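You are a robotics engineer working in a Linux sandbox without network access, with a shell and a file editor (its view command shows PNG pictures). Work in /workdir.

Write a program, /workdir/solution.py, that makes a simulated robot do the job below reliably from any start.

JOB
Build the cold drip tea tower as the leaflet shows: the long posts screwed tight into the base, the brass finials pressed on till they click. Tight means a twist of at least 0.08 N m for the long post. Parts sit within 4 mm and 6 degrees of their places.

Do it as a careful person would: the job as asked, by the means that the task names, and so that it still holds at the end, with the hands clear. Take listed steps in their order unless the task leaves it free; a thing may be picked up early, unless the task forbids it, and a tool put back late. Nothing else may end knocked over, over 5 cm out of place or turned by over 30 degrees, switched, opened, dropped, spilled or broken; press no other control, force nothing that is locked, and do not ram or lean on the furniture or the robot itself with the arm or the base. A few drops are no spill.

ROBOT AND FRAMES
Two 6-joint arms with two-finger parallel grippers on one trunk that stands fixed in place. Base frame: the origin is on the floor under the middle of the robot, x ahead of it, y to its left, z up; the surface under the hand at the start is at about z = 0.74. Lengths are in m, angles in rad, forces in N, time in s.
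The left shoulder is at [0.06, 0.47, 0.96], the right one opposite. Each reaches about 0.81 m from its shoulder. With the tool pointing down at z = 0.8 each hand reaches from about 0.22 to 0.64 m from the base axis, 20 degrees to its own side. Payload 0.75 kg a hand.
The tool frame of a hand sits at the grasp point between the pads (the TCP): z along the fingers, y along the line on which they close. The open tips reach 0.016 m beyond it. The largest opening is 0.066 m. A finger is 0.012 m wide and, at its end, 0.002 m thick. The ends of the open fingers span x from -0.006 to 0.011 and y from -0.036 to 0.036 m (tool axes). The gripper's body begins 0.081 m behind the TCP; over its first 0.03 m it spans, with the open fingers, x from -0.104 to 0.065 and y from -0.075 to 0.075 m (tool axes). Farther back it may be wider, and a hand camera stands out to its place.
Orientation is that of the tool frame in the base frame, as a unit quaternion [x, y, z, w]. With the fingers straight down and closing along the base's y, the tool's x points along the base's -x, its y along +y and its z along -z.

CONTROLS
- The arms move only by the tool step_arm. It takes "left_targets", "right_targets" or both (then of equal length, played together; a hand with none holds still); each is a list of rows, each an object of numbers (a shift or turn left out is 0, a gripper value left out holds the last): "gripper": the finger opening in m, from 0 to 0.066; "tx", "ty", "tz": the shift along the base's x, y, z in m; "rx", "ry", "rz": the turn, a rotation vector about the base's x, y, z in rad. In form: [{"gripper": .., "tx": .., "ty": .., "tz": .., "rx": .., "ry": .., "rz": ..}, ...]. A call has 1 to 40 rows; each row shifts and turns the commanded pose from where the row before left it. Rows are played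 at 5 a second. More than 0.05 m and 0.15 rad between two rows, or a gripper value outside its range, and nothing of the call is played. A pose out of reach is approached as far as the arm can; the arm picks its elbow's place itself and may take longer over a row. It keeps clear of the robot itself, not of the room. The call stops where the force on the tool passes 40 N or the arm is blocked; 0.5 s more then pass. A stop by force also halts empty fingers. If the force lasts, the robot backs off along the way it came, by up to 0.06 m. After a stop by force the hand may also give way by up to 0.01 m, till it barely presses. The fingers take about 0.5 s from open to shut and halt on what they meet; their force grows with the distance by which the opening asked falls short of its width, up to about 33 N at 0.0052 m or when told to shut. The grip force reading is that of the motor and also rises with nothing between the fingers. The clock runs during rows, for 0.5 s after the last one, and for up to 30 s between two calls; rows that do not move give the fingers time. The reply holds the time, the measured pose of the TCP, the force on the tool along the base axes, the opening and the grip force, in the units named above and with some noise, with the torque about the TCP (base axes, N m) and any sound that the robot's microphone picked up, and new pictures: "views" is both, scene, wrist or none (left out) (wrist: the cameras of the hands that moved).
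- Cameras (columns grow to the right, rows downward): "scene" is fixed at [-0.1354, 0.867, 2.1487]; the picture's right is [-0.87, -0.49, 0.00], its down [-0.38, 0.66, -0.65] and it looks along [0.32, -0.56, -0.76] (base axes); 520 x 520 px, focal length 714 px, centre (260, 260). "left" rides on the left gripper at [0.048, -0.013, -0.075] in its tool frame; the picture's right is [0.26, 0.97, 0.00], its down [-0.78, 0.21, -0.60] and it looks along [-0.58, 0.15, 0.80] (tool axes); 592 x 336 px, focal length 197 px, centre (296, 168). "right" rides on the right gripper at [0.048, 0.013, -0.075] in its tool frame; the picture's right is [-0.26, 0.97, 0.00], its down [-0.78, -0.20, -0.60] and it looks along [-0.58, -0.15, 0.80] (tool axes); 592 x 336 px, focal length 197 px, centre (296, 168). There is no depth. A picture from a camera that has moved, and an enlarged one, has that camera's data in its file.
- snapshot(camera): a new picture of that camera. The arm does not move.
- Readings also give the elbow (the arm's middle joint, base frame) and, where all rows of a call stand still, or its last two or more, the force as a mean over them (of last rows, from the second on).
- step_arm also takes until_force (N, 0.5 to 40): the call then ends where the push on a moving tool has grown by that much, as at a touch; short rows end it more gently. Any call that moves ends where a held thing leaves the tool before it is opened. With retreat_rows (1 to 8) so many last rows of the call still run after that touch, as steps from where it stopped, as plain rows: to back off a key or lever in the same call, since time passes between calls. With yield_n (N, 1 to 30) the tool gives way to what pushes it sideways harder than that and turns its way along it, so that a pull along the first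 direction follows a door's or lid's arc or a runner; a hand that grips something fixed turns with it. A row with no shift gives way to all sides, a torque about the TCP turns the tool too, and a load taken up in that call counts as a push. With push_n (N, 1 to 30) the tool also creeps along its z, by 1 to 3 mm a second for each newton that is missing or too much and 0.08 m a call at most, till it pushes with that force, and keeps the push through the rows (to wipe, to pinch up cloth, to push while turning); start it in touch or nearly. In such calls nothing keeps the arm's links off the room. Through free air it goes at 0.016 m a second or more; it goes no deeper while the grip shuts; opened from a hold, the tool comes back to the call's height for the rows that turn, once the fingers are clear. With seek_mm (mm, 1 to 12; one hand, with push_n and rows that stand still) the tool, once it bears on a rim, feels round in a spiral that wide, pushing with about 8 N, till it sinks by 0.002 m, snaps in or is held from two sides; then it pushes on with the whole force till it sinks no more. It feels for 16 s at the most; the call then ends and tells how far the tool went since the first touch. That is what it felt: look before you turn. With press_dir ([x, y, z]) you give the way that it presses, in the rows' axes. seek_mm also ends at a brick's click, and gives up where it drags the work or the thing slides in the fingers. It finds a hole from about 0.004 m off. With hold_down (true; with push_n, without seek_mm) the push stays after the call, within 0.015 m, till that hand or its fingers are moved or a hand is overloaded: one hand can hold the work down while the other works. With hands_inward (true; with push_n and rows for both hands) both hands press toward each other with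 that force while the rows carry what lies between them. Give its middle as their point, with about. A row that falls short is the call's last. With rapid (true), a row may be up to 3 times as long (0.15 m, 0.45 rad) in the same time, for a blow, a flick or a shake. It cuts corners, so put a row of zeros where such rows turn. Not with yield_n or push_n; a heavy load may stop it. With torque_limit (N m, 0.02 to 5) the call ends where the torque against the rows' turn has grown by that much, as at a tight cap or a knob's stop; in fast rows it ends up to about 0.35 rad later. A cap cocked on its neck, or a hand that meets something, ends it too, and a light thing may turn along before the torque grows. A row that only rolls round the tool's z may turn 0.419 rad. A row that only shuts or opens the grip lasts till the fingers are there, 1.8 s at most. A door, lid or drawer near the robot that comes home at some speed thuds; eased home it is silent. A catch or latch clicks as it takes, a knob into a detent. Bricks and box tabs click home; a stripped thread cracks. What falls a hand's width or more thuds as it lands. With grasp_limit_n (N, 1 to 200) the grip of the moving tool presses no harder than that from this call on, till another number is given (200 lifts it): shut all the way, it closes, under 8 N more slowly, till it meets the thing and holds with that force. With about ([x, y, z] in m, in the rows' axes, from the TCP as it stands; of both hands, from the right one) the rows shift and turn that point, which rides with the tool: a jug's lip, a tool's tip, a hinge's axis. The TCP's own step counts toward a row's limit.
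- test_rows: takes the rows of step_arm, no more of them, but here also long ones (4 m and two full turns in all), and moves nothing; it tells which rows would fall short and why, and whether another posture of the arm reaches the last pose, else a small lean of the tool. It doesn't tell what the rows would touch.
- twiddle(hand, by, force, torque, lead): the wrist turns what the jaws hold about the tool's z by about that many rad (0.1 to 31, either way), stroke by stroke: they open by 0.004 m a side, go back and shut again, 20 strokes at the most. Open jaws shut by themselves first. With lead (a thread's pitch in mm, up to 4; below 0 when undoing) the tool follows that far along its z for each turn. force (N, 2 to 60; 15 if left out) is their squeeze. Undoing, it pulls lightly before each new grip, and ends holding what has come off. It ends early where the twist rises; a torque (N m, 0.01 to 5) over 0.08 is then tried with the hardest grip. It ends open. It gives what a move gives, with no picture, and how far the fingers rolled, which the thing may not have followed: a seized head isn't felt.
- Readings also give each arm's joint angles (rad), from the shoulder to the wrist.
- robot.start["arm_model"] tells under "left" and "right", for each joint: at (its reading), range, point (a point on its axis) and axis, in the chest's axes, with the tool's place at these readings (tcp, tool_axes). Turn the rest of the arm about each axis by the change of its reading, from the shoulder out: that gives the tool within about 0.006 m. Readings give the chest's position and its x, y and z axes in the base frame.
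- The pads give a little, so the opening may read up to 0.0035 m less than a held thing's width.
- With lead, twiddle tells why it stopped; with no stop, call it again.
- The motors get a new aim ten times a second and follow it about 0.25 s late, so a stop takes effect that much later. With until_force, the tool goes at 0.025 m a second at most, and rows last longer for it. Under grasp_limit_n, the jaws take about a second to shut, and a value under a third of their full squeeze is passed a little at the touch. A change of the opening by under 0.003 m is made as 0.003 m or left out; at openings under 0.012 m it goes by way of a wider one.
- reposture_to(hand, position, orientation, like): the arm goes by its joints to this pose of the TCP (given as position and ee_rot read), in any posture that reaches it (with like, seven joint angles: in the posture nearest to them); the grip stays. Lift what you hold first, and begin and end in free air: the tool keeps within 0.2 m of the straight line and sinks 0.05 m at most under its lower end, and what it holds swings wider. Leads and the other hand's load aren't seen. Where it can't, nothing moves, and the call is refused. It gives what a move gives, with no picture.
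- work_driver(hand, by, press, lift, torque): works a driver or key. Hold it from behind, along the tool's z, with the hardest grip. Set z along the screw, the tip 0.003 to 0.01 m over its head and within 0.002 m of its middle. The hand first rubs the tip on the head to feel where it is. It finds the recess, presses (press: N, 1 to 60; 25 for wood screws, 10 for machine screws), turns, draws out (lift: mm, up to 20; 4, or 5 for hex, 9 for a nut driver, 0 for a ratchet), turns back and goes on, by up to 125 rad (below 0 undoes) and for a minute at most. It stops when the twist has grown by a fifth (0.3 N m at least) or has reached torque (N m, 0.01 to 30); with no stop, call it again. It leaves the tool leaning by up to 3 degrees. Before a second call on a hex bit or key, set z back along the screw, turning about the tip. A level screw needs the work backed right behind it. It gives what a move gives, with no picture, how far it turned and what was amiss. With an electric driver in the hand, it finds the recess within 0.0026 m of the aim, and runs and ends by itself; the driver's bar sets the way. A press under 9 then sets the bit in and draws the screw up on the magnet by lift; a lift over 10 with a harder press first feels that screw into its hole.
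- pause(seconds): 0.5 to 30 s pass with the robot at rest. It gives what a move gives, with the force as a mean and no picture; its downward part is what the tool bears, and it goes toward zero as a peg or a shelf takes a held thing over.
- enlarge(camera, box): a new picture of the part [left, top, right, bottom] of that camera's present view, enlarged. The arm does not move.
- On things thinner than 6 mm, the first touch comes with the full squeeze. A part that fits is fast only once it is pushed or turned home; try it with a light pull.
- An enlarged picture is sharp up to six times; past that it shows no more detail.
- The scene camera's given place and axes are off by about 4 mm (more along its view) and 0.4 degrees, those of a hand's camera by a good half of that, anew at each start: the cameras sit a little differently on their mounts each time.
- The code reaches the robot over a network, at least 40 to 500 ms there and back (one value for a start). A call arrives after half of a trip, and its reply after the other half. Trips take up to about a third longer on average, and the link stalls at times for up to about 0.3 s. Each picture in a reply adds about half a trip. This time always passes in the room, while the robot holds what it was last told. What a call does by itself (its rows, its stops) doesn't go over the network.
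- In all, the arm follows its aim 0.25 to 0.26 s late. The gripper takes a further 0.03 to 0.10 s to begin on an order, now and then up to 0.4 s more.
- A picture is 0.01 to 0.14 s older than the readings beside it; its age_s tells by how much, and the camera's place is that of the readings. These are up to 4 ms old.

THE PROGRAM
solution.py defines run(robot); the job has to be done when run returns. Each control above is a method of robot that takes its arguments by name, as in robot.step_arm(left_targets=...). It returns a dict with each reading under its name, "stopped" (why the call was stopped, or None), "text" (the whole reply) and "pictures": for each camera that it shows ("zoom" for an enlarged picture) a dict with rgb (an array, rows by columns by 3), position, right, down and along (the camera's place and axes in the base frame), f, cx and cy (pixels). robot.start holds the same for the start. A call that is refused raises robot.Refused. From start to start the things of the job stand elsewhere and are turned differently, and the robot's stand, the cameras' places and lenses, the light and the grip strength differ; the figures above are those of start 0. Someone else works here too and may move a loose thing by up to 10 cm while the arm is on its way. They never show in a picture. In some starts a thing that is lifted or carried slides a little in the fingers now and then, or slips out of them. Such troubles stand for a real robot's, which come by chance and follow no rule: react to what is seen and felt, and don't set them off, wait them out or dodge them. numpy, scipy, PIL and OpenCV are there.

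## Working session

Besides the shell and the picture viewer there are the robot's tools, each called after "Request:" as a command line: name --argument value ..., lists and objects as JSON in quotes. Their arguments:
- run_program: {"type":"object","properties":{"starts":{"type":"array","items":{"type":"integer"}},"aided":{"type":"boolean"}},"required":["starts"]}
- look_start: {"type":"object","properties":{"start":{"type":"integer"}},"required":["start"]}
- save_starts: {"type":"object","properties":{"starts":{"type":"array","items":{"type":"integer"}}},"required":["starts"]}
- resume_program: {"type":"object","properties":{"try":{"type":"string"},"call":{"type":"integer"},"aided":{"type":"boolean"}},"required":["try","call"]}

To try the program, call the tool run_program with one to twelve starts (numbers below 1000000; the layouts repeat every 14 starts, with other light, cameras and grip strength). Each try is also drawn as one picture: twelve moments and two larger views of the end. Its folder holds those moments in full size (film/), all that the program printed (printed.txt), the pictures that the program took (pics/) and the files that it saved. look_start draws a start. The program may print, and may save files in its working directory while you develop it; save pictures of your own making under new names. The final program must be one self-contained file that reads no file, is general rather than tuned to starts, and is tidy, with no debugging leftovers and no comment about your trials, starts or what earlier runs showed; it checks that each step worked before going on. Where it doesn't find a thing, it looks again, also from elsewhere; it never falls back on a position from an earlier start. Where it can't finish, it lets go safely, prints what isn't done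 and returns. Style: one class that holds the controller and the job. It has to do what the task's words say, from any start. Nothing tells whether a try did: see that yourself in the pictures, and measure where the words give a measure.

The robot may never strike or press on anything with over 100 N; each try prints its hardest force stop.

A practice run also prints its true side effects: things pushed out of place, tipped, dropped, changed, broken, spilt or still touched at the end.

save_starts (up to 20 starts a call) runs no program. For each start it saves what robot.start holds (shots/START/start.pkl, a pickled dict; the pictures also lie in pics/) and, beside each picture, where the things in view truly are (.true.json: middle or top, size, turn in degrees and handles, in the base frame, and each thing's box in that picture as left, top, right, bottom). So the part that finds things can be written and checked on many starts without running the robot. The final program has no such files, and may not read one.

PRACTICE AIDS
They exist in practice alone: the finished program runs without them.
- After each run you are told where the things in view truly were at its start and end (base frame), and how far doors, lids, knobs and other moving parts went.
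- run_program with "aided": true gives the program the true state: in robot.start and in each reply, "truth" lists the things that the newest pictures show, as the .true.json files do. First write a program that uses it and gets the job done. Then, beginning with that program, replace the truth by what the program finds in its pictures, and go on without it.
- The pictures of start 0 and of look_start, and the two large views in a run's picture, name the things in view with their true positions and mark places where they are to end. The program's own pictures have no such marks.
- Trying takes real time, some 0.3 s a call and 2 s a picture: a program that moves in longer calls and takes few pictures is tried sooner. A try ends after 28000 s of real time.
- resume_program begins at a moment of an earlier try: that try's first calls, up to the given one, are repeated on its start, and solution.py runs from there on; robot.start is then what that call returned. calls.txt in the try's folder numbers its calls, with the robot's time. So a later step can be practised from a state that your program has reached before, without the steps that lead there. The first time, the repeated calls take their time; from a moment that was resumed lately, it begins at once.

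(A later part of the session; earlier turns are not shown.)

View /tmp/m.png

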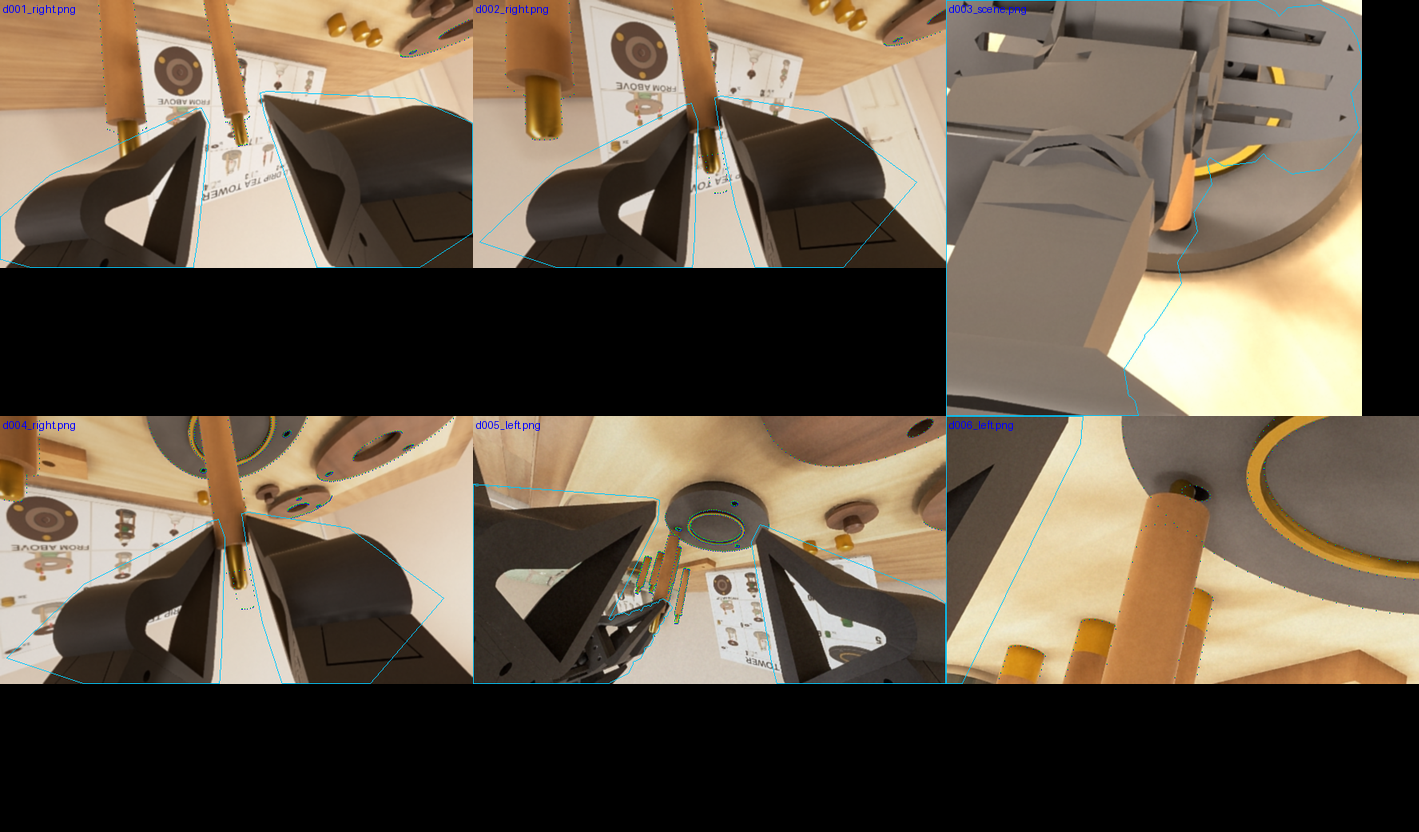

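```bash
cd /workdir; ls; ls dev; wc -l dev/*.py
```

```text
dev
pics
runs
shots
solution.py
start0
a1.py
a2.py
a3.py
a4.py
a5.py
a6.py
a7.py
dbg.py
dv.py
e1.py
e2.py
e3.py
e4.py
kin.py
last.sh
lib0.py
mk.sh
mkp.sh
mont.py
p0_math.py
p1_shapes.py
p2_vision.py
p3_ctl.py
pnp.py
t_cal.py
t_kin.py
t_kin2.py
tab.py
   11 dev/a1.py
   44 dev/a2.py
   10 dev/a3.py
   14 dev/a4.py
   18 dev/a5.py
   28 dev/a6.py
   13 dev/a7.py
   65 dev/dbg.py
   36 dev/dv.py
   17 dev/e1.py
   20 dev/e2.py
   29 dev/e3.py
   21 dev/e4.py
   28 dev/kin.py
   40 dev/lib0.py
   14 dev/mont.py
  207 dev/p0_math.py
   59 dev/p1_shapes.py
  239 dev/p2_vision.py
  170 dev/p3_ctl.py
   61 dev/pnp.py
   13 dev/t_cal.py
   15 dev/t_kin.py
   24 dev/t_kin2.py
   17 dev/tab.py
 1213 total
```

```bash
cd /workdir/dev; cat p0_math.py p1_shapes.py
```

```text
"""Builds the cold drip tea tower with two soft arms, guided by model-based vision.

The parts are bodies of revolution of known size. Their outlines are fitted to the
pictures, which gives the places of the parts and calibrates the cameras and the arms.
Lengths are in m, angles in rad and forces in N; the drawings of the parts are in mm.
"""
from types import SimpleNamespace as Record

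import cv2
import numpy as np
from scipy.linalg import block_diag
from scipy.spatial.transform import Rotation

MM = 1e-3
UP = np.array([0.0, 0.0, 1.0])
HANDS = ("left", "right")
JOINTS = [0, 1, 3, 4, 5, 6]
OPEN = 0.066


# ---------------------------------------------------------------- geometry

def unit(v):
    return v / np.maximum(np.linalg.norm(v, axis=-1, keepdims=True), 1e-12)


def norm(v):
    return np.linalg.norm(v, axis=-1)


def wrap(angle):
    return (angle + np.pi) % (2 * np.pi) - np.pi


def turn(vector):
    return Rotation.from_rotvec(vector).as_matrix()


def turn_of(matrix):
    return Rotation.from_matrix(matrix).as_rotvec()


def about(axis, angle):
    """Rotation matrices about the x (0), y (1) or z (2) axis."""
    angle = np.asarray(angle, float)
    i, j = (axis + 1) % 3, (axis + 2) % 3
    m = np.zeros(angle.shape + (3, 3))
    m[..., axis, axis] = 1
    m[..., i, i] = m[..., j, j] = np.cos(angle)
    m[..., j, i] = np.sin(angle)
    m[..., i, j] = -np.sin(angle)
    return m


def heading(angle):
    return about(2, angle)[..., 0]


def pose(position, rotation=np.eye(3)):
    position = np.asarray(position, float)
    m = np.zeros(np.broadcast_shapes(position.shape[:-1], rotation.shape[:-2]) + (4, 4))
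    m[..., :3, :3], m[..., :3, 3], m[..., 3, 3] = rotation, position, 1
    return m


def place(frame):
    return frame[..., :3, 3]


def apply(frame, points):
    return points @ np.swapaxes(frame[..., :3, :3], -1, -2) + frame[..., None, :3, 3]


def shifted(frame, shift):
    return pose(place(frame) + shift, frame[..., :3, :3])


def nudged(frame, twist):
    """The frame shifted and turned about its own origin, along the base's axes."""
    return pose(place(frame) + twist[:3], turn(twist[3:]) @ frame[:3, :3])


def twist_between(start, goal):
    return np.r_[place(goal) - place(start), turn_of(goal[:3, :3] @ start[:3, :3].T)]


def between(start, goal, fractions):
    twist = np.outer(fractions, twist_between(start, goal))
    return pose(place(start) + twist[:, :3], turn(twist[:, 3:]) @ start[:3, :3])


def lean(frame):
    return np.arccos(np.clip(frame[2, 2], -1, 1))


def tool_axes(azimuth, tilt, roll=0.0):
    """Fingers leaning from straight down by tilt toward azimuth, rolled about themselves."""
    return about(2, azimuth) @ about(1, np.pi - np.asarray(tilt)) @ about(2, roll)


def spread(*sigmas):
    return np.diag(np.square(sigmas))


# ---------------------------------------------------------------- arm kinematics

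def make_arm(name, model, chest):
    """Link sizes and limits from the robot's model, with both arms in one sign convention."""
    points, axes = np.array(model["point"]) + chest, np.array(model["axis"])
    tcp = np.array(model["tcp"]) + chest
    sign = np.ones(6)
    sign[[0, 3, 5]] = np.sign([axes[0, 2], axes[4] @ (points[5] - points[3]), axes[6] @ (tcp - points[5])])
    at = sign * np.array(model["at"])[JOINTS]
    return Record(
        name=name, sign=sign, shoulder=points[1], side=np.sign(points[1, 1]),
        upper=(points[3] - points[1]) @ about(2, at[0]) @ about(1, at[1]) * [1, 0, 1],
        fore=norm(points[5] - points[3]), hand=norm(tcp - points[5]),
        limits=np.sort(sign[:, None] * np.array(model["range"])[JOINTS]),
        # Joint zeros (6), place of the shoulder (3), camera mount (6), sag of three joints.
        errors=np.zeros(18),
        doubt=spread(.02, .02, .02, .04, .04, .05, *[.008] * 3, *[.0025] * 3, *[.005] * 3, .002, .003, .006),
        # Where a joint rests relative to its command after moving up (row 0) or down (row 1).
        rest=np.array([[-.005, .007, -.003, -.004, -.002, -.005], [.005, .030, .020, .004, .008, .005]]),
        joints=at, command=at, opening=OPEN, width=OPEN, held=None, hold=None, lens=None)


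def forward(arm, q):
    """Tool frame, joint axes and a point on each axis at the joint angles q."""
    q = np.moveaxis(np.asarray(q), -1, 0)
    waist = about(2, q[0])
    elbow = arm.shoulder + waist @ about(1, q[1]) @ arm.upper
    fore = waist @ about(1, q[1] + q[2]) @ about(2, q[3])
    wrist = elbow + arm.fore * fore[..., 2]
    tool = fore @ about(1, q[4]) @ about(2, q[5])
    shoulder = np.broadcast_to(arm.shoulder, elbow.shape)
    axes = np.stack([waist[..., 2], waist[..., 1], waist[..., 1], fore[..., 2], fore[..., 1], tool[..., 2]], -2)
    points = np.stack([shoulder, shoulder, elbow, wrist, wrist, wrist], -2)
    return pose(wrist + arm.hand * tool[..., 2], tool), axes, points


def jacobian(arm, q, point=None):
    frame, axes, points = forward(arm, q)
    point = place(frame) if point is None else point
    return np.vstack([np.cross(axes, point - points).T, axes.T])


def gravity_load(arm, q):
    """Rough torques that the arm's weight puts on the shoulder, the elbow and the wrist."""
    frame, axes, points = forward(arm, q)
    elbow, wrist = points[..., 2, :], points[..., 3, :]
    masses = [(8, .25 * arm.shoulder + .75 * elbow), (7, .4 * elbow + .6 * wrist), (7, .55 * wrist + .45 * place(frame))]
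    return np.stack([sum(-w * np.cross(axes[..., j, :], c - points[..., j, :])[..., 2] for w, c in masses[k:])
                     for k, j in enumerate((1, 2, 4))], -1)


def misreading(arm, q):
    """By how much the true joint angles exceed their readings."""
    error = np.broadcast_to(arm.errors[:6], np.shape(q)).copy()
    error[..., [1, 2, 4]] += arm.errors[15:] * gravity_load(arm, q)
    return error


def true_frame(arm, q):
    return shifted(forward(arm, q + misreading(arm, q))[0], arm.errors[6:9])


def inverse(arm, frames):
    """Joint readings that truly put the tool at these frames, and the margin left to each limit."""
    to_wrist = place(frames) - arm.errors[6:9] - arm.hand * frames[..., :3, 2] - arm.shoulder
    reach, upper = norm(to_wrist), norm(arm.upper)
    crook = np.arctan2(arm.upper[0], arm.upper[2])
    bend = np.arccos(np.clip((reach ** 2 - upper ** 2 - arm.fore ** 2) / (2 * upper * arm.fore), -1, 1))
    waist = np.arctan2(to_wrist[..., 1], to_wrist[..., 0])
    lift = np.arccos(to_wrist[..., 2] / reach) - np.arctan2(arm.fore * np.sin(bend), upper + arm.fore * np.cos(bend))
    m = np.swapaxes(about(2, waist) @ about(1, lift + bend), -1, -2) @ frames[..., :3, :3]
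    q = np.stack([waist, lift - crook, bend + crook, np.arctan2(m[..., 1, 2], m[..., 0, 2]),
                  np.arccos(np.clip(m[..., 2, 2], -1, 1)), np.arctan2(m[..., 2, 1], -m[..., 2, 0])], -1)
    q = q - misreading(arm, q)
    low, high = arm.limits[:, 0] + .15, arm.limits[:, 1] - .15
    low[[2, 4]] = .6, .15
    return q, np.minimum(q - low, high - q).min(-1)


def joints_read(arm, reply):
    """The joint readings, sharpened by the finer readings of the tool and the elbow."""
    q = arm.sign * np.array(reply[arm.name + "_joint angles"])[JOINTS]
    frame, _, points = forward(arm, q)
    read = pose(reply[arm.name + "_position"], Rotation.from_quat(reply[arm.name + "_ee_rot"]).as_matrix())
    slopes = np.vstack([jacobian(arm, q), jacobian(arm, q, points[2])[:3] * [1, 1, 0, 0, 0, 0], np.eye(6)])
    gaps = np.r_[twist_between(frame, read), reply[arm.name + "_elbow"] - points[2], np.zeros(6)]
    weights = 1 / np.repeat([.00015, .0007, .00015, .0009], [3, 3, 3, 6])
    return q + np.linalg.lstsq(slopes * weights[:, None], gaps * weights, rcond=None)[0]


def camera_frame(arm, q):
    return true_frame(arm, q) @ nudged(arm.lens, arm.errors[9:15])


def camera_slopes(arm, q):
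    """How the hand camera's frame moves with each of the arm's errors."""
    true_q = q + misreading(arm, q)
    tool = forward(arm, true_q)[0]
    joints = jacobian(arm, true_q, place(tool @ arm.lens))
    return np.hstack([joints, np.eye(6, 3), block_diag(tool[:3, :3], tool[:3, :3]),
                      joints[:, [1, 2, 4]] * gravity_load(arm, q)])


# ---------------------------------------------------------------- drawings of the parts

OUTLINE, ANY, FOOT = range(3)
DARK, LIGHT = 1, -1
HOLES = 66 * MM * heading(np.arange(3) * 2 * np.pi / 3)


def rim(r, z, side=1, cap=1, mode=OUTLINE, shade=0, centre=(0, 0, 0)):
    """Samples of a circular edge between a wall (side 1 outer, -1 inner) and a flat face (cap 1 up, -1 down).

    It counts where it is an OUTLINE, where ANY of the two faces shows, or as the FOOT of a wall.
    shade tells if the material is DARK or LIGHT against what lies beyond the edge.
    """
    n = int(np.clip(2 * r, 14, 100))
    out = heading(np.arange(n) * 2 * np.pi / n)
    return np.c_[centre + MM * (r * out + z * UP), out, np.tile([side, cap, mode, shade], (n, 1))]


def wall(r0, z0, r1, z1, shade=0):
    """Samples of the outline of a cylinder or cone: radius, height, slope and shade."""
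    n = int(np.clip(np.hypot(r1 - r0, z1 - z0) / 2.5, 2, 24))
    t = (np.arange(n) + .5) / n
    return np.c_[MM * (r0 + t * (r1 - r0)), MM * (z0 + t * (z1 - z0)), np.tile([(r1 - r0) / (z1 - z0), shade], (n, 1))]


def drawing(rims, walls, solids, clear=False):
    """solids are tubes (outer radius, bottom, top, inner radius); clear ones hide nothing."""
    return Record(rims=np.vstack(rims), walls=np.vstack(walls + [np.zeros((0, 4))]),
                  solids=MM * np.array([(*s, 0)[:4] for s in solids]), clear=clear,
                  height=MM * max(s[2] for s in solids), radius=MM * max(s[0] for s in solids))


def post_drawing(foot, shoulder, rims=(), walls=()):
    return drawing([rim(9.4, shoulder), rim(9.4, foot, cap=-1), rim(3.4, shoulder + 20), *rims],
                   [wall(9.4, foot + 2, 9.4, shoulder - 1), wall(4.9, shoulder + 2, 4.9, shoulder + 16), *walls],
                   [(9.4, foot, shoulder), (4.9, shoulder, shoulder + 17), (3.4, shoulder, shoulder + 20)])


def dark_lip(outer, inner, z):
    return [rim(outer, z, mode=ANY, shade=DARK), rim(inner, z, side=-1, mode=ANY, shade=DARK)]


DRAWINGS = {
    "base": drawing([rim(82, 18, shade=DARK), rim(46, 22, shade=LIGHT), rim(46, 18, mode=FOOT, shade=LIGHT),
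                     rim(42, 22, side=-1, shade=LIGHT), rim(42, 18, side=-1, mode=FOOT, shade=LIGHT)]
                    + [rim(4.35, 18, side=-1, mode=ANY, shade=LIGHT, centre=c) for c in HOLES],
                    [], [(82, 0, 18), (46, 18, 22, 42)]),
    "shelf": drawing([rim(82, 10, shade=DARK), rim(28.2, 10, side=-1, shade=DARK)]
                     + [rim(5.5, 10, side=-1, mode=ANY, centre=c) for c in HOLES], [], [(82, 0, 10, 28.2)]),
    "long post": post_drawing(8, 138),
    "short post": post_drawing(0, 85),
    "flask": drawing(dark_lip(24, 21.2, 90), [], [(40, 0, 40), (33, 40, 55), (27, 55, 65), (24, 65, 90)], clear=True),
    "globe": drawing(dark_lip(24, 21.2, 126), [], [(12, 0, 20), (36, 20, 40), (46, 40, 85), (36, 85, 100), (24, 100, 126)], clear=True),
    "glass": drawing(dark_lip(27, 24.5, 72), [], [(27, 0, 72), (32.5, 26, 32)], clear=True),
    "lid": drawing([rim(26, 14, shade=DARK)], [], [(26, 0, 14), (10, 14, 31)]),
    "finial": drawing([rim(11, 0, cap=-1)], [wall(11, 1, 11, 13)], [(12, 0, 26)]),
}
```

```bash
cd /workdir/dev; cat p2_vision.py
```

```text
# ---------------------------------------------------------------- pictures

def picture_frame(picture):
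    axes = np.array([picture["right"], picture["down"], picture["along"]]).T
    return pose(picture["position"], Rotation.from_matrix(axes).as_matrix())


def make_view(picture, camera):
    """A picture with its camera; several enlargements may share one camera."""
    rgb = np.asarray(picture["rgb"], np.float32)
    return Record(rgb=cv2.GaussianBlur(rgb, (0, 0), .7), camera=camera, f=picture["f"],
                  centre=np.array([picture["cx"], picture["cy"]]), size=np.array(rgb.shape[1::-1]),
                  hidden=np.zeros(rgb.shape[:2], np.uint8), slopes={})


def project(view, points):
    local = (points - place(view.camera.frame)) @ view.camera.frame[:3, :3]
    return view.centre + view.f * local[..., :2] / np.maximum(local[..., 2:], 1e-3), local[..., 2]


def pixels(image, uv):
    uv = np.clip(uv - .5, -5, 5000).astype(np.float32)
    return cv2.remap(image, uv[..., 0], uv[..., 1], cv2.INTER_LINEAR, borderMode=cv2.BORDER_REPLICATE)


def hide(view, points):
    """Marks the convex hull of the points as covered by the robot."""
    uv, depth = project(view, points)
    if (depth > .004).sum() > 2:
        hull = cv2.convexHull(np.clip(uv[depth > .004], -9000, 9000).astype(np.int32))
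        cv2.fillConvexPoly(view.hidden, hull, 1)


def in_sight(view, points):
    uv, depth = project(view, points)
    index = np.clip(uv, 0, view.size - 1).astype(int)
    inside = (depth > .015) & (uv > 3).all(-1) & (uv < view.size - 3).all(-1)
    return inside & (view.hidden[index[..., 1], index[..., 0]] == 0)


def behind(eye, points, part):
    """Which of the points does this part hide from the eye?"""
    back = np.linalg.inv(part.frame)
    start = apply(back, points)
    ray = apply(back, eye[None]) - start
    rise = np.where(np.abs(ray[:, 2]) < 1e-9, 1e-9, ray[:, 2])
    nearest = -(start[:, :2] * ray[:, :2]).sum(1) / np.maximum((ray[:, :2] ** 2).sum(1), 1e-12)
    hit = np.zeros(len(points), bool)
    for outer, bottom, top, inner in part.drawing.solids + np.array([-.4, .4, -.4, .4]) * MM:
        t0, t1 = np.clip(np.sort([(bottom - start[:, 2]) / rise, (top - start[:, 2]) / rise], 0), 0, 1)
        radii = [norm(start[:, :2] + t[:, None] * ray[:, :2]) for t in (np.clip(nearest, t0, t1), t0, t1)]
        hit |= (t1 > t0) & (radii[0] < outer) & (np.maximum(radii[1], radii[2]) > inner)
    return hit


def outline(view, part, others=()):
    """The part's visible edge samples: place, normal in the picture (away from the material) and shade."""
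    eye = apply(np.linalg.inv(part.frame), place(view.camera.frame)[None])[0]
    rims = part.drawing.rims
    points, out, (side, cap, mode, shade) = rims[:, :3], rims[:, 3:6], rims[:, 6:].T
    wall_shows, cap_shows = ((eye - points) * out).sum(1) * side > 0, (eye - points)[:, 2] * cap > 0
    keep = np.choose(mode.astype(int), [wall_shows ^ cap_shows, wall_shows | cap_shows, wall_shows & cap_shows])
    inward = np.where(cap_shows[:, None], -side[:, None] * out, -cap[:, None] * UP)
    inward[mode == FOOT] = cap[mode == FOOT, None] * UP
    rows = [np.c_[points, np.cross(UP, out), inward, shade][keep]]
    r, z, slope, shade = part.drawing.walls.T
    cosine = (r + slope * (eye[2] - z)) / max(norm(eye[:2]), 1e-6)
    for sign in (1, -1):
        out = heading(np.arctan2(eye[1], eye[0]) + sign * np.arccos(np.clip(cosine, -1, 1)))
        samples = np.c_[r[:, None] * out + z[:, None] * UP, slope[:, None] * out + UP, -out, shade]
        rows.append(samples[np.abs(cosine) < .98])
    rows = np.vstack(rows)
    points = apply(part.frame, rows[:, :3])
    keep = in_sight(view, points)
    for other in (part, *others):
        if keep.any() and not other.drawing.clear:
            keep[keep] = ~behind(place(view.camera.frame), points[keep], other)
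    rows, points = rows[keep], points[keep]
    uv = project(view, points)[0]
    along, inward = (project(view, points + 1e-4 * rows[:, k:k + 3] @ part.frame[:3, :3].T)[0] - uv for k in (3, 6))
    normal = unit(along[:, ::-1] * [1, -1])
    normal *= np.where((normal * inward).sum(1, keepdims=True) > 0, -1, 1)
    return Record(points=points, normal=normal, shade=rows[:, 9])


def edge_support(view, edges, points, blur):
    """How well (0 to 1) the picture shows each edge sample, for many trial placements of the samples."""
    blur = round(max(blur, .5) * 2) / 2
    if blur not in view.slopes:
        smooth = cv2.GaussianBlur(view.rgb, (0, 0), blur)
        view.slopes[blur] = [cv2.Sobel(smooth, -1, *d) * np.hypot(blur, 1) / 8 for d in ((1, 0), (0, 1))]
    uv = project(view, points)[0]
    gx, gy = (pixels(slope, uv) for slope in view.slopes[blur])
    nx, ny = edges.normal.T[:, :, None].astype(np.float32)
    across, along = gx * nx + gy * ny, gx * ny - gy * nx
    strength = norm(across) * (across.sum(-1) * edges.shade >= 0)
    aligned = np.clip(1 - 1.5 * norm(along) / (strength + 1e-3), 0, 1)
    return np.clip((strength - 1.5) / 10, 0, 1) * aligned * in_sight(view, points)


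def find_edges(view, uv, edges, reach):
    """Distance in pixels from each sample to the likeliest edge along its normal, and whether there is one."""
    steps = np.arange(-np.ceil(reach.max()) - 1, np.ceil(reach.max()) + 1.1, .5)
    line = uv[:, None] + steps[None, :, None] * edges.normal[:, None]
    sideways = edges.normal[:, None, ::-1] * [1, -1]
    colour = sum(pixels(view.rgb, line + k * sideways) for k in (-1, 0, 1)) / 3
    change, steps = colour[:, 2:] - colour[:, :-2], steps[2:-2]
    size = norm(change)
    before, at, after = size[:, :-2], size[:, 1:-1], size[:, 2:]
    peak = (at >= before) & (at > after) & (at > 4) & (change.sum(-1)[:, 1:-1] * edges.shade[:, None] >= 0)
    merit = peak * (np.abs(steps) <= reach[:, None]) * np.minimum(at, 40) * np.exp(-(steps / reach[:, None]) ** 2)
    best = np.arange(len(uv)), merit.argmax(1)
    bend = np.minimum(before[best] - 2 * at[best] + after[best], -1e-6)
    return steps[best[1]] + .25 * np.clip((before[best] - after[best]) / bend, -2, 2), merit[best] > 0


def fit(views, parts, free, others=(), slack=.003):
    """Moves the free parts and cameras so that the parts' outlines meet the pictures' edges.

    free lists (thing, covariance of its frame); slack is how far off the outlines may be at first.
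    Each part is told how many of its samples were in sight and which share of them was matched.
    Returns what the pictures alone tell about the free things, as an information matrix and vector.
    """
    priors = [thing.frame for thing, _ in free]
    columns = {id(thing): slice(6 * k, 6 * k + 6) for k, (thing, _) in enumerate(free)}
    belief = np.linalg.inv(block_diag(*[doubt for _, doubt in free]))
    for scale in (1, .6, .35, .2, .1, 0, 0):
        slopes, gaps, noises, reaches = [np.zeros((0, len(belief)))], [[]], [[]], [[]]
        for part in parts:
            part.seen = matched = 0
            for view in views:
                edges = outline(view, part, [p for p in (*parts, *others) if p is not part])
                if len(edges.points) < 3:
                    continue
                uv, depth = project(view, edges.points)
                noise = np.hypot(.3, .1 * MM * view.f / depth)
                reach = np.clip(scale * slack * view.f / depth, 1 + 3 * noise, 30)
                gap, found = find_edges(view, uv, edges, reach)
                part.seen += len(gap)
                matched += (found & (np.abs(gap) < 2.5 * noise)).sum()
                local = np.c_[edges.normal, -(edges.normal * (uv - view.centre)).sum(1) / view.f]
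                push = (local * view.f / depth[:, None]) @ view.camera.frame[:3, :3].T
                slope = np.zeros((len(gap), len(belief)))
                for thing, sign in ((part, 1), (view.camera, -1)):
                    if id(thing) in columns:
                        slope[:, columns[id(thing)]] = sign * np.c_[push, np.cross(edges.points - place(thing.frame), push)]
                for store, values in ((slopes, slope), (gaps, gap), (noises, noise), (reaches, reach)):
                    store.append(values[found])
            part.match = matched / max(part.seen, 1)
        slope, gap, noise, reach = (np.concatenate(store) for store in (slopes, gaps, noises, reaches))
        moved = np.concatenate([twist_between(prior, thing.frame) for prior, (thing, _) in zip(priors, free)])
        step = np.zeros(len(belief))
        for width in (1, .5, .3, .2):
            miss = (gap - slope @ step) / np.maximum(width * reach, noise)
            weighted = slope.T / (noise * (1 + miss ** 2)) ** 2
            step = np.linalg.solve(weighted @ slope + belief, weighted @ gap - belief @ moved)
        for thing, _ in free:
            thing.frame = nudged(thing.frame, step[columns[id(thing)]])
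    return weighted @ slope, weighted @ (gap + slope @ moved)


def support_at(views, part, shifts, step, others=()):
    """The mean edge support of the part when shifted by each of the shifts, which lie step apart."""
    total, count = np.zeros(len(shifts)), 0
    for view in views:
        edges = outline(view, part, others)
        if len(edges.points):
            blur = min(.4 * step * view.f / np.median(project(view, edges.points)[1]), 5)
            total += np.concatenate([edge_support(view, edges, edges.points + shifts[k:k + 2000, None], blur).sum(1)
                                     for k in range(0, len(shifts), 2000)])
            count += len(edges.points)
    return total / max(count, 1)


def lattice(step, *halves):
    ticks = [np.arange(-round(half / step), round(half / step) + 1) * step for half in halves]
    return np.stack(np.meshgrid(*ticks, indexing="ij"), -1).reshape(-1, len(halves))


def swivel(views, parts, half, step):
    """Turns the views' camera to where the outlines of the parts find the most support."""
    camera = views[0].camera
    turns = turn(lattice(step, half, half, half))
    total = np.zeros(len(turns))
    for view in views:
        for part in parts:
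            edges = outline(view, part, [p for p in parts if p is not part])
            if len(edges.points):
                trials = (edges.points - place(camera.frame)) @ turns + place(camera.frame)
                total += edge_support(view, edges, trials, .5 * step * view.f).sum(1)
    camera.frame = pose(place(camera.frame), turns[total.argmax()] @ camera.frame[:3, :3])


# ---------------------------------------------------------------- the robot's bulk

def finger_corners(opening, sign):
    """Corners of the convex hull of one finger, in the tool frame."""
    sections = [(18, -5, 9, -1, 3), (-20, -17, 17, 2, 17), (-45, -25, 28, 3, 24), (-62, -27, 28, 4, 25)]
    return np.array([(x * MM, sign * (opening / 2 + y * MM), z * MM)
                     for z, x0, x1, y0, y1 in sections for x in (x0, x1) for y in (y0, y1)])


def hand_balls(opening, side):
    """Balls (x, y, z, radius) in the tool frame that fill the hand; the fingers come first."""
    finger = [(-3, 2, 13, 3), (3, 2, 13, 3), (-4, 4, 4, 4), (3, 4, 4, 4), (-6, 6, -7, 6), (4, 6, -7, 6),
              (-9, 9, -20, 8), (5, 9, -20, 8), (-13, 13, -37, 11), (9, 13, -37, 11), (-16, 15, -56, 13), (12, 15, -56, 13),
              (-3, 15, -70, 18)]
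    balls = [(x, s * (y + opening / 2 / MM), z, r) for x, y, z, r in finger for s in (1, -1)]
    balls += [(x, y, -95, 18) for x in (-12, 8) for y in (-62, -38, -13, 13, 38, 62)]
    balls += [(55, -13 * side, -85, 16), (32, -13 * side, -87, 10), (-45, 0, -110, 16)]
    balls += [(x, y, z, 20) for x, z in ((-75, -112), (-92, -100)) for y in (-8, 8)]
    balls += [(0, 0, -120, 32), (0, 0, -150, 36), (0, 0, -180, 38), (0, 0, -210, 38)]
    return MM * np.array(balls)


FINGER_BALLS = 26


def arm_balls(arm, q, opening):
    """Centres of the balls that fill the hand and the arm at the readings q, and their radii."""
    frame, _, points = forward(arm, q + misreading(arm, q))
    hand = hand_balls(opening, arm.side)
    t = np.linspace(0, .87, 7)[:, None]
    links = [(1 - t) * points[..., k, None, :] + t * points[..., k + 1, None, :] for k in (2, 1)]
    radii = np.r_[hand[:, 3], .055, .045, .035, .035, .04, .04, .04, .06, .045, .04, .04, .04, .04, .055]
    return np.concatenate([apply(frame, hand[:, :3])] + links, -2) + arm.errors[6:9], radii


def gap_to(part, centres, radii):
    """Least distance from the balls to the part's solids."""
    local = (centres - place(part.frame)) @ part.frame[:3, :3]
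    r, z = norm(local[..., :2]), local[..., 2]
    gaps = []
    for outer, bottom, top, inner in part.drawing.solids:
        dr, dz = np.maximum(r - outer, inner - r if inner else -1), np.maximum(bottom - z, z - top)
        gaps.append(np.hypot(np.maximum(dr, 0), np.maximum(dz, 0)) + np.minimum(np.maximum(dr, dz), 0))
    return (np.min(gaps, 0) - radii).min(-1)
```

```bash
cd /workdir/dev; cat p3_ctl.py; cat dbg.py; cat e4.py; cat mkp.sh
```

```text
class TowerBuilder:
    """Controls both arms and builds the tower."""

    def __init__(self, robot):
        self.robot = robot
        self.now = robot.start
        chest = np.array(self.now["chest position"])
        self.arms = [make_arm(name, self.now["arm_model"][name], chest) for name in HANDS]
        self.left, self.right = self.arms
        self.sounds = []
        self.take_in(self.now)
        for arm in self.arms:
            arm.command = arm.joints
            arm.lens = np.linalg.inv(forward(arm, arm.joints)[0]) @ picture_frame(self.now["pictures"][arm.name])
        self.optics = {name: make_view(picture, None) for name, picture in self.now["pictures"].items()}
        self.scene = Record(name="scene", frame=picture_frame(self.now["pictures"]["scene"]))
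        self.parts = []

    # ------------------------------------------------------------ talking to the robot

    def call(self, control, **arguments):
        reply = getattr(self.robot, control)(**arguments)
        if "left_position" in reply:
            self.take_in(reply)
        return reply

    def take_in(self, reply):
        self.now = reply
        for arm in self.arms:
            arm.joints = joints_read(arm, reply)
            arm.width = reply[arm.name + "_width"]
            arm.force = np.array(reply[arm.name + "_contact_force"])
            arm.frame = true_frame(arm, arm.joints)
            if arm.held:
                arm.held.frame = arm.frame @ arm.hold

    def other(self, arm):
        return self.right if arm is self.left else self.left

    # ------------------------------------------------------------ moving

    def send(self, arm, commands, opening=None, **options):
        """Plays joint commands, one a row. Returns why the robot stopped short, if it did."""
        frames = forward(arm, np.vstack([arm.command, commands]))[0]
        rows = []
        for start, goal in zip(frames, frames[1:]):
            twist = twist_between(start, goal)
            pieces = int(max(norm(twist[:3]) / .048, norm(twist[3:]) / .145)) + 1
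            rows += [dict(zip(("tx", "ty", "tz", "rx", "ry", "rz"), (twist / pieces).tolist())) for _ in range(pieces)]
        if opening is not None:
            rows[0]["gripper"] = arm.opening = float(opening)
        arm.command = np.array(commands[-1])
        for k in range(0, len(rows), 40):
            reply = self.call("step_arm", **{arm.name + "_targets": rows[k:k + 40]}, **options)
            if reply["stopped"]:
                return reply["stopped"]
        return None

    def follow(self, arm, path, still=1, learn=True, **options):
        """Drives the joints along a path of readings, leading each by as much as its friction holds it back."""
        start = at = arm.joints
        command, way, commands = arm.command, np.zeros(6), []
        for q in path:
            moves = np.abs(q - at) > .0004
            way = np.where(moves, np.sign(q - at), way)
            at = np.where(moves, q, at)
            command = np.where(moves, q - np.where(way > 0, *arm.rest), command)
            commands.append(command)
        stopped = self.send(arm, commands + [command] * still, **options)
        if learn and not stopped:
            for j in np.nonzero(way)[0]:
                row, rest = int(way[j] < 0), arm.joints[j] - command[j]
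                went = (arm.joints[j] - start[j]) * way[j] > .001 or abs(arm.joints[j] - start[j]) > .02
                if went or (at[j] - arm.joints[j]) * way[j] > 0:
                    arm.rest[row, j] += .7 * np.clip(rest - arm.rest[row, j], -.015, .015)
        return stopped

    def line(self, arm, start, goal, step=.02):
        """Joint readings, one a row, along the straight way between two frames."""
        twist = twist_between(start, goal)
        rows = int(max(norm(twist[:3]) / step, norm(twist[3:]) / (5 * step))) + 1
        return inverse(arm, between(start, goal, np.arange(1, rows + 1) / rows))[0]

    def glide(self, arm, goal, step=.02, **options):
        return self.follow(arm, self.line(arm, arm.frame, goal, step), **options)

    def settle(self, arm, goal, within=.0006, tries=5):
        """Corrects the tool's frame until it is that near the goal."""
        for _ in range(tries):
            miss = twist_between(arm.frame, goal)
            if norm(miss[:3]) < within and norm(miss[3:]) < 8 * within:
                return True
            self.glide(arm, goal, .01)
        return norm(place(arm.frame) - place(goal)) < 2 * within

    def swing(self, arm, q, step=.1):
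        rows = int(np.abs((q - arm.joints) * [1.5, 1.5, 1.5, 1, 1, .8]).max() / step) + 1
        return self.follow(arm, np.linspace(arm.joints, q, rows + 1)[1:])

    def resync(self, arm):
        """Makes the commanded pose known again."""
        q = arm.joints - arm.rest.mean(0)
        frame = forward(arm, q)[0]
        self.call("reposture_to", hand=arm.name, position=place(frame).tolist(),
                  orientation=Rotation.from_matrix(frame[:3, :3]).as_quat().tolist(),
                  like=np.insert(arm.sign * q, 2, 0).tolist())
        arm.command = q

    def grip(self, arm, opening, rows=4, **options):
        self.send(arm, [arm.command] * rows, opening=opening, **options)

    # ------------------------------------------------------------ looking

    def camera_of(self, arm):
        return Record(name=arm.name, frame=camera_frame(arm, arm.joints), arm=arm, joints=arm.joints)

    def shoot(self, camera, centre=None, half=None):
        """A new picture, enlarged round the ball of that centre and half size if one is given."""
        whole = self.optics[camera.name]
        whole.camera = camera
        if centre is None:
            picture = self.call("snapshot", camera=camera.name)["pictures"][camera.name]
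        else:
            uv, depth = project(whole, centre)
            extent = whole.size * np.clip(half * whole.f / max(depth, .01) / whole.size[1], 1 / 12, .5)
            uv = np.clip(uv, extent, whole.size - extent)
            picture = self.call("enlarge", camera=camera.name, box=np.r_[uv - extent, uv + extent].tolist())["pictures"]["zoom"]
        view = make_view(picture, camera)
        self.mask_robot(view, centre)
        return view

    def mask_robot(self, view, subject=None):
        """Marks where the arms cover the picture; what lies behind the subject covers nothing of it."""
        eye = place(view.camera.frame)
        corners = np.vstack([lattice(1, 1, 1, 1)[:13], lattice(1, 1, 1, 1)[14:]])
        for arm in self.arms:
            centres, radii = arm_balls(arm, arm.joints, arm.width)
            if arm.name == view.camera.name:
                for sign in (1, -1):
                    hide(view, apply(arm.frame, finger_corners(arm.width, sign)))
                continue
            for centre, radius in zip(centres, radii):
                if subject is None or norm(centre - eye) - radius < norm(subject - eye) + .02:
                    hide(view, centre + (radius + .002) * unit(corners))

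    def standing(self):
        """The parts whose places are known well enough to steer by."""
        return [part for part in self.parts if part.sure]

    def calibrate(self, arm, view, search=0.0):
        """Sharpens the arm's error model with one picture of its camera."""
        camera, parts = view.camera, self.standing()
        slopes = camera_slopes(arm, camera.joints)
        jitter = spread(*[.0004] * 3, *[.0012] * 3)
        doubt = slopes @ arm.doubt @ slopes.T + jitter
        prior = camera.frame
        if search:
            swivel([view], parts, search, search / 7)
        offset = twist_between(prior, camera.frame)
        weight, pull = fit([view], parts, [(camera, doubt)], slack=.012 if search else .005)
        seen = sum(part.seen for part in parts)
        match = sum(part.seen * part.match for part in parts) / max(seen, 1)
        if seen < 60 or match < .55:
            return False
        damping = np.linalg.inv(np.eye(6) + weight @ jitter)
        arm.doubt = np.linalg.inv(np.linalg.inv(arm.doubt) + slopes.T @ damping @ weight @ slopes)
        arm.errors = arm.errors + arm.doubt @ slopes.T @ damping @ (pull + weight @ offset)
        self.take_in(self.now)
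        return True


import pickle, time, traceback
from PIL import Image
np.set_printoptions(precision=1,suppress=True,linewidth=200)
def overlay(view,parts,others=()):
    im=view.rgb.clip(0,255).astype(np.uint8).copy()
    cs,_=cv2.findContours(view.hidden,cv2.RETR_LIST,cv2.CHAIN_APPROX_NONE); cv2.drawContours(im,cs,-1,(0,200,255),1)
    for p in parts:
        e=outline(view,p,[o for o in (*parts,*others) if o is not p])
        for u in project(view,e.points)[0]: im[int(u[1]),int(u[0])]=(0,0,255); im[int(u[1])-1,int(u[0])]=(0,255,0)
    return im
def mkpart(kind,p,R=np.eye(3),sure=True):
    return Record(kind=kind,drawing=DRAWINGS[kind],frame=pose(p,R),sure=sure,seen=0,match=0)
def kit(B):
    B=np.array([B[0],B[1],.75]); P=[mkpart('base',B)]+[mkpart('shelf',B+o) for o in ([-.095,.205,.012],[.085,.305,.012])]
    for y in (-.15,-.22,-.29): P+=[mkpart('long post',B+[.13,y,.007]),mkpart('short post',B+[.035,y,0])]
    return P
KIND={'tea flask':'flask','leaf glass':'glass','water globe':'globe','globe lid':'lid','brass finial':'finial','ring shelf':'shelf','tower base':'base','long post':'long post','short post':'short post'}
class Dev(TowerBuilder):
    npic=0
    def __init__(s,robot):
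        s.log=[]; super().__init__(robot)
    def call(s,control,**kw):
        r=super().call(control,**kw)
        s.log.append((control,kw,{k:v for k,v in r.items() if k!='pictures'},[(a.joints,a.command,a.rest.copy()) for a in s.arms]))
        if 'text' in r:
            extra=[l for l in r['text'].split('\n') if not l.startswith(('t:','left_','right_','chest','left joints','right joints')) and 'has an f' not in l and l.strip()]
            if extra or r.get('stopped'): print('  [%d %s]'%(len(s.log),control),r.get('stopped'),extra)
        return r
    def show(s,arm,tag='',goal=None):
        e='' if goal is None else twist_between(goal,arm.frame)*1e3
        print('%d t%.0f'%(len(s.log),s.now['t']),tag,place(arm.frame)*1e3,e,'lag',(arm.joints-arm.command)*1e3,'F',arm.force,'w%.1f'%(arm.width*1e3),s.now[arm.name+'_finger_force'])
    def pic(s,view,parts=None,tag=''):
        s.npic+=1; Image.fromarray(overlay(view,s.parts if parts is None else parts)).save('d%03d_%s%s.png'%(s.npic,view.camera.name,tag))
    def dump(s,name='state.pkl'):
        pickle.dump(dict(arms=s.arms,parts=s.parts,scene=s.scene,log=s.log),open(name,'wb'))
    ncall0=0
    def ckpt(s,tag=''):
        n=s.ncall0+len(s.log); d={k:v for k,v in s.__dict__.items() if k not in('robot','log','now')}
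        for v in d['optics'].values(): v.rgb=None; v.slopes={}; v.hidden=None
        pickle.dump(d,open('ck_%d.pkl'%n,'wb')); print('CKPT',n,tag,'t',s.now['t'])
    @classmethod
    def resume(cls,robot,path):
        s=cls.__new__(cls); s.__dict__.update(pickle.load(open(path,'rb'))); s.robot=robot; s.log=[]; s.ncall0=int(path.split('_')[-1][:-4]); s.npic=0
        s.take_in(robot.start if 'left_position' in robot.start else s.call('pause',seconds=.5)); return s
    def truth(s,kind,near=None,cam='scene'):
        T=[t for t in s.call('snapshot',camera=cam)['truth'] if KIND.get(t['name'])==kind]
        if near is not None: T=sorted(T,key=lambda t:norm(np.array(t['centre'])-near))[:1]
        return [(t['centre'],t['yaw'],t['tilt'],t['foot_top_z']) for t in T]
    def az(s,arm,p): return np.arctan2(p[1]-arm.shoulder[1],p[0]-arm.shoulder[0])
    def at(s,arm,p,tilt,daz=0,roll=0): return pose(p,tool_axes(s.az(arm,p)+daz,tilt,roll))
    def devpark(s,arm): s.swing(arm,np.array([arm.side*.2,-.75,2.0,0,1.5,0]))
    def devcal(s,arm,B):
        B=np.array([*B,0]); d=unit((B-arm.shoulder)*[1,1,0]); az=s.az(arm,B); S=arm.shoulder*[1,1,0]
        for k,(r,z,da,tilt,daz,roll) in enumerate([(.53,1.03,0,.7,0,2.3),(.42,1.03,-.1,.15,0,0),(.53,1.03,-.25,.7,.2,-2.3),(.5,1.0,.1,.5,.6,.8),(.5,1.0,-.1,.5,-.6,-.8),(.45,1.0,0,.45,0,0)]):
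            p=S+r*heading(az+arm.side*-da)+z*UP; q,m=inverse(arm,s.at(arm,p,tilt,daz,roll)); assert m>0,(k,q)
            s.swing(arm,q,.14); v=s.shoot(s.camera_of(arm)); F=v.camera.frame
            ok=s.calibrate(arm,v,.12 if k==0 else .06 if k<4 else 0); n=sum(p.seen for p in s.parts)
            print(arm.name,ok,n,'%.2f'%(sum(p.seen*p.match for p in s.parts)/max(n,1)),twist_between(F,v.camera.frame)*1e3)
    def devstart(s,B,hands=HANDS):
        s.parts=kit(B); s.B=np.array([*B,.768])
        for arm in s.arms: s.resync(arm)
        for arm in s.arms: s.devpark(arm)
        for arm in s.arms:
            if arm.name in hands: s.devcal(arm,B); s.devpark(arm)
def run(robot):
    import os; print(os.getcwd(),os.path.exists('/workdir/NOTES.md'))
    b=Dev(robot); b.devstart((.435,.01)); b.ckpt('cal'); arm=b.right
    post=b.parts[3]; P=place(post.frame)+[0,0,.122]
    G=b.at(arm,P,.8); b.grip(arm,.04,1)
    b.swing(arm,inverse(arm,shifted(G,[-.04,-.03,.1]))[0]); b.show(arm,'above')
    A=G@pose([0,0,-.04]); b.glide(arm,A); b.show(arm,'pre',A); b.settle(arm,A); b.show(arm,'pre',A)
    v=b.shoot(b.camera_of(arm)); F=v.camera.frame; print(b.calibrate(arm,v),twist_between(F,v.camera.frame)*1e3); b.pic(v)
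    b.glide(arm,G,.008); b.show(arm,'at',G); b.settle(arm,G); b.show(arm,'at',G); b.ckpt('at post')
    b.grip(arm,0); b.show(arm,'grip',G); print(b.truth('long post',P))
    arm.held=post; arm.hold=np.linalg.inv(arm.frame)@post.frame; post.sure=False
    A=shifted(G,[0,0,.04]); b.glide(arm,A,.005); b.show(arm,'lift',A); print(b.truth('long post',P),place(post.frame)+post.frame[:3,2]*.079)
    v=b.shoot(b.camera_of(arm)); b.pic(v)
    A=shifted(G,[0,0,.07]); b.glide(arm,A); H=b.B+HOLES[2]
    T=b.at(arm,H+[0,0,.122+.012],.8); b.glide(arm,shifted(T,[0,0,.05])); b.glide(arm,T,.01); b.show(arm,'over',T); b.settle(arm,T); b.show(arm,'over',T)
    print(b.truth('long post',H),place(post.frame)+post.frame[:3,2]*.079,H)
    v=b.shoot(b.scene,H+[0,0,.02],.05); b.pic(v,[])
    v=b.shoot(b.camera_of(arm)); b.pic(v)
    L=b.left; b.swing(L,inverse(L,b.at(L,np.array([.33,.10,.87]),.5,0))[0]); v=b.shoot(b.camera_of(L)); b.calibrate(L,v); b.pic(v)
    v=b.shoot(b.camera_of(L),H+[0,0,.02],.04); b.pic(v)
    b.ckpt('over hole'); b.dump()
#!/bin/bash
cd /workdir/dev; cat p0_math.py p1_shapes.py p2_vision.py p3_ctl.py $(ls p[4-8]_*.py 2>/dev/null) dbg.py "$@" > ../solution.py; python3 -c "import ast;ast.parse(open('../solution.py').read())"
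```

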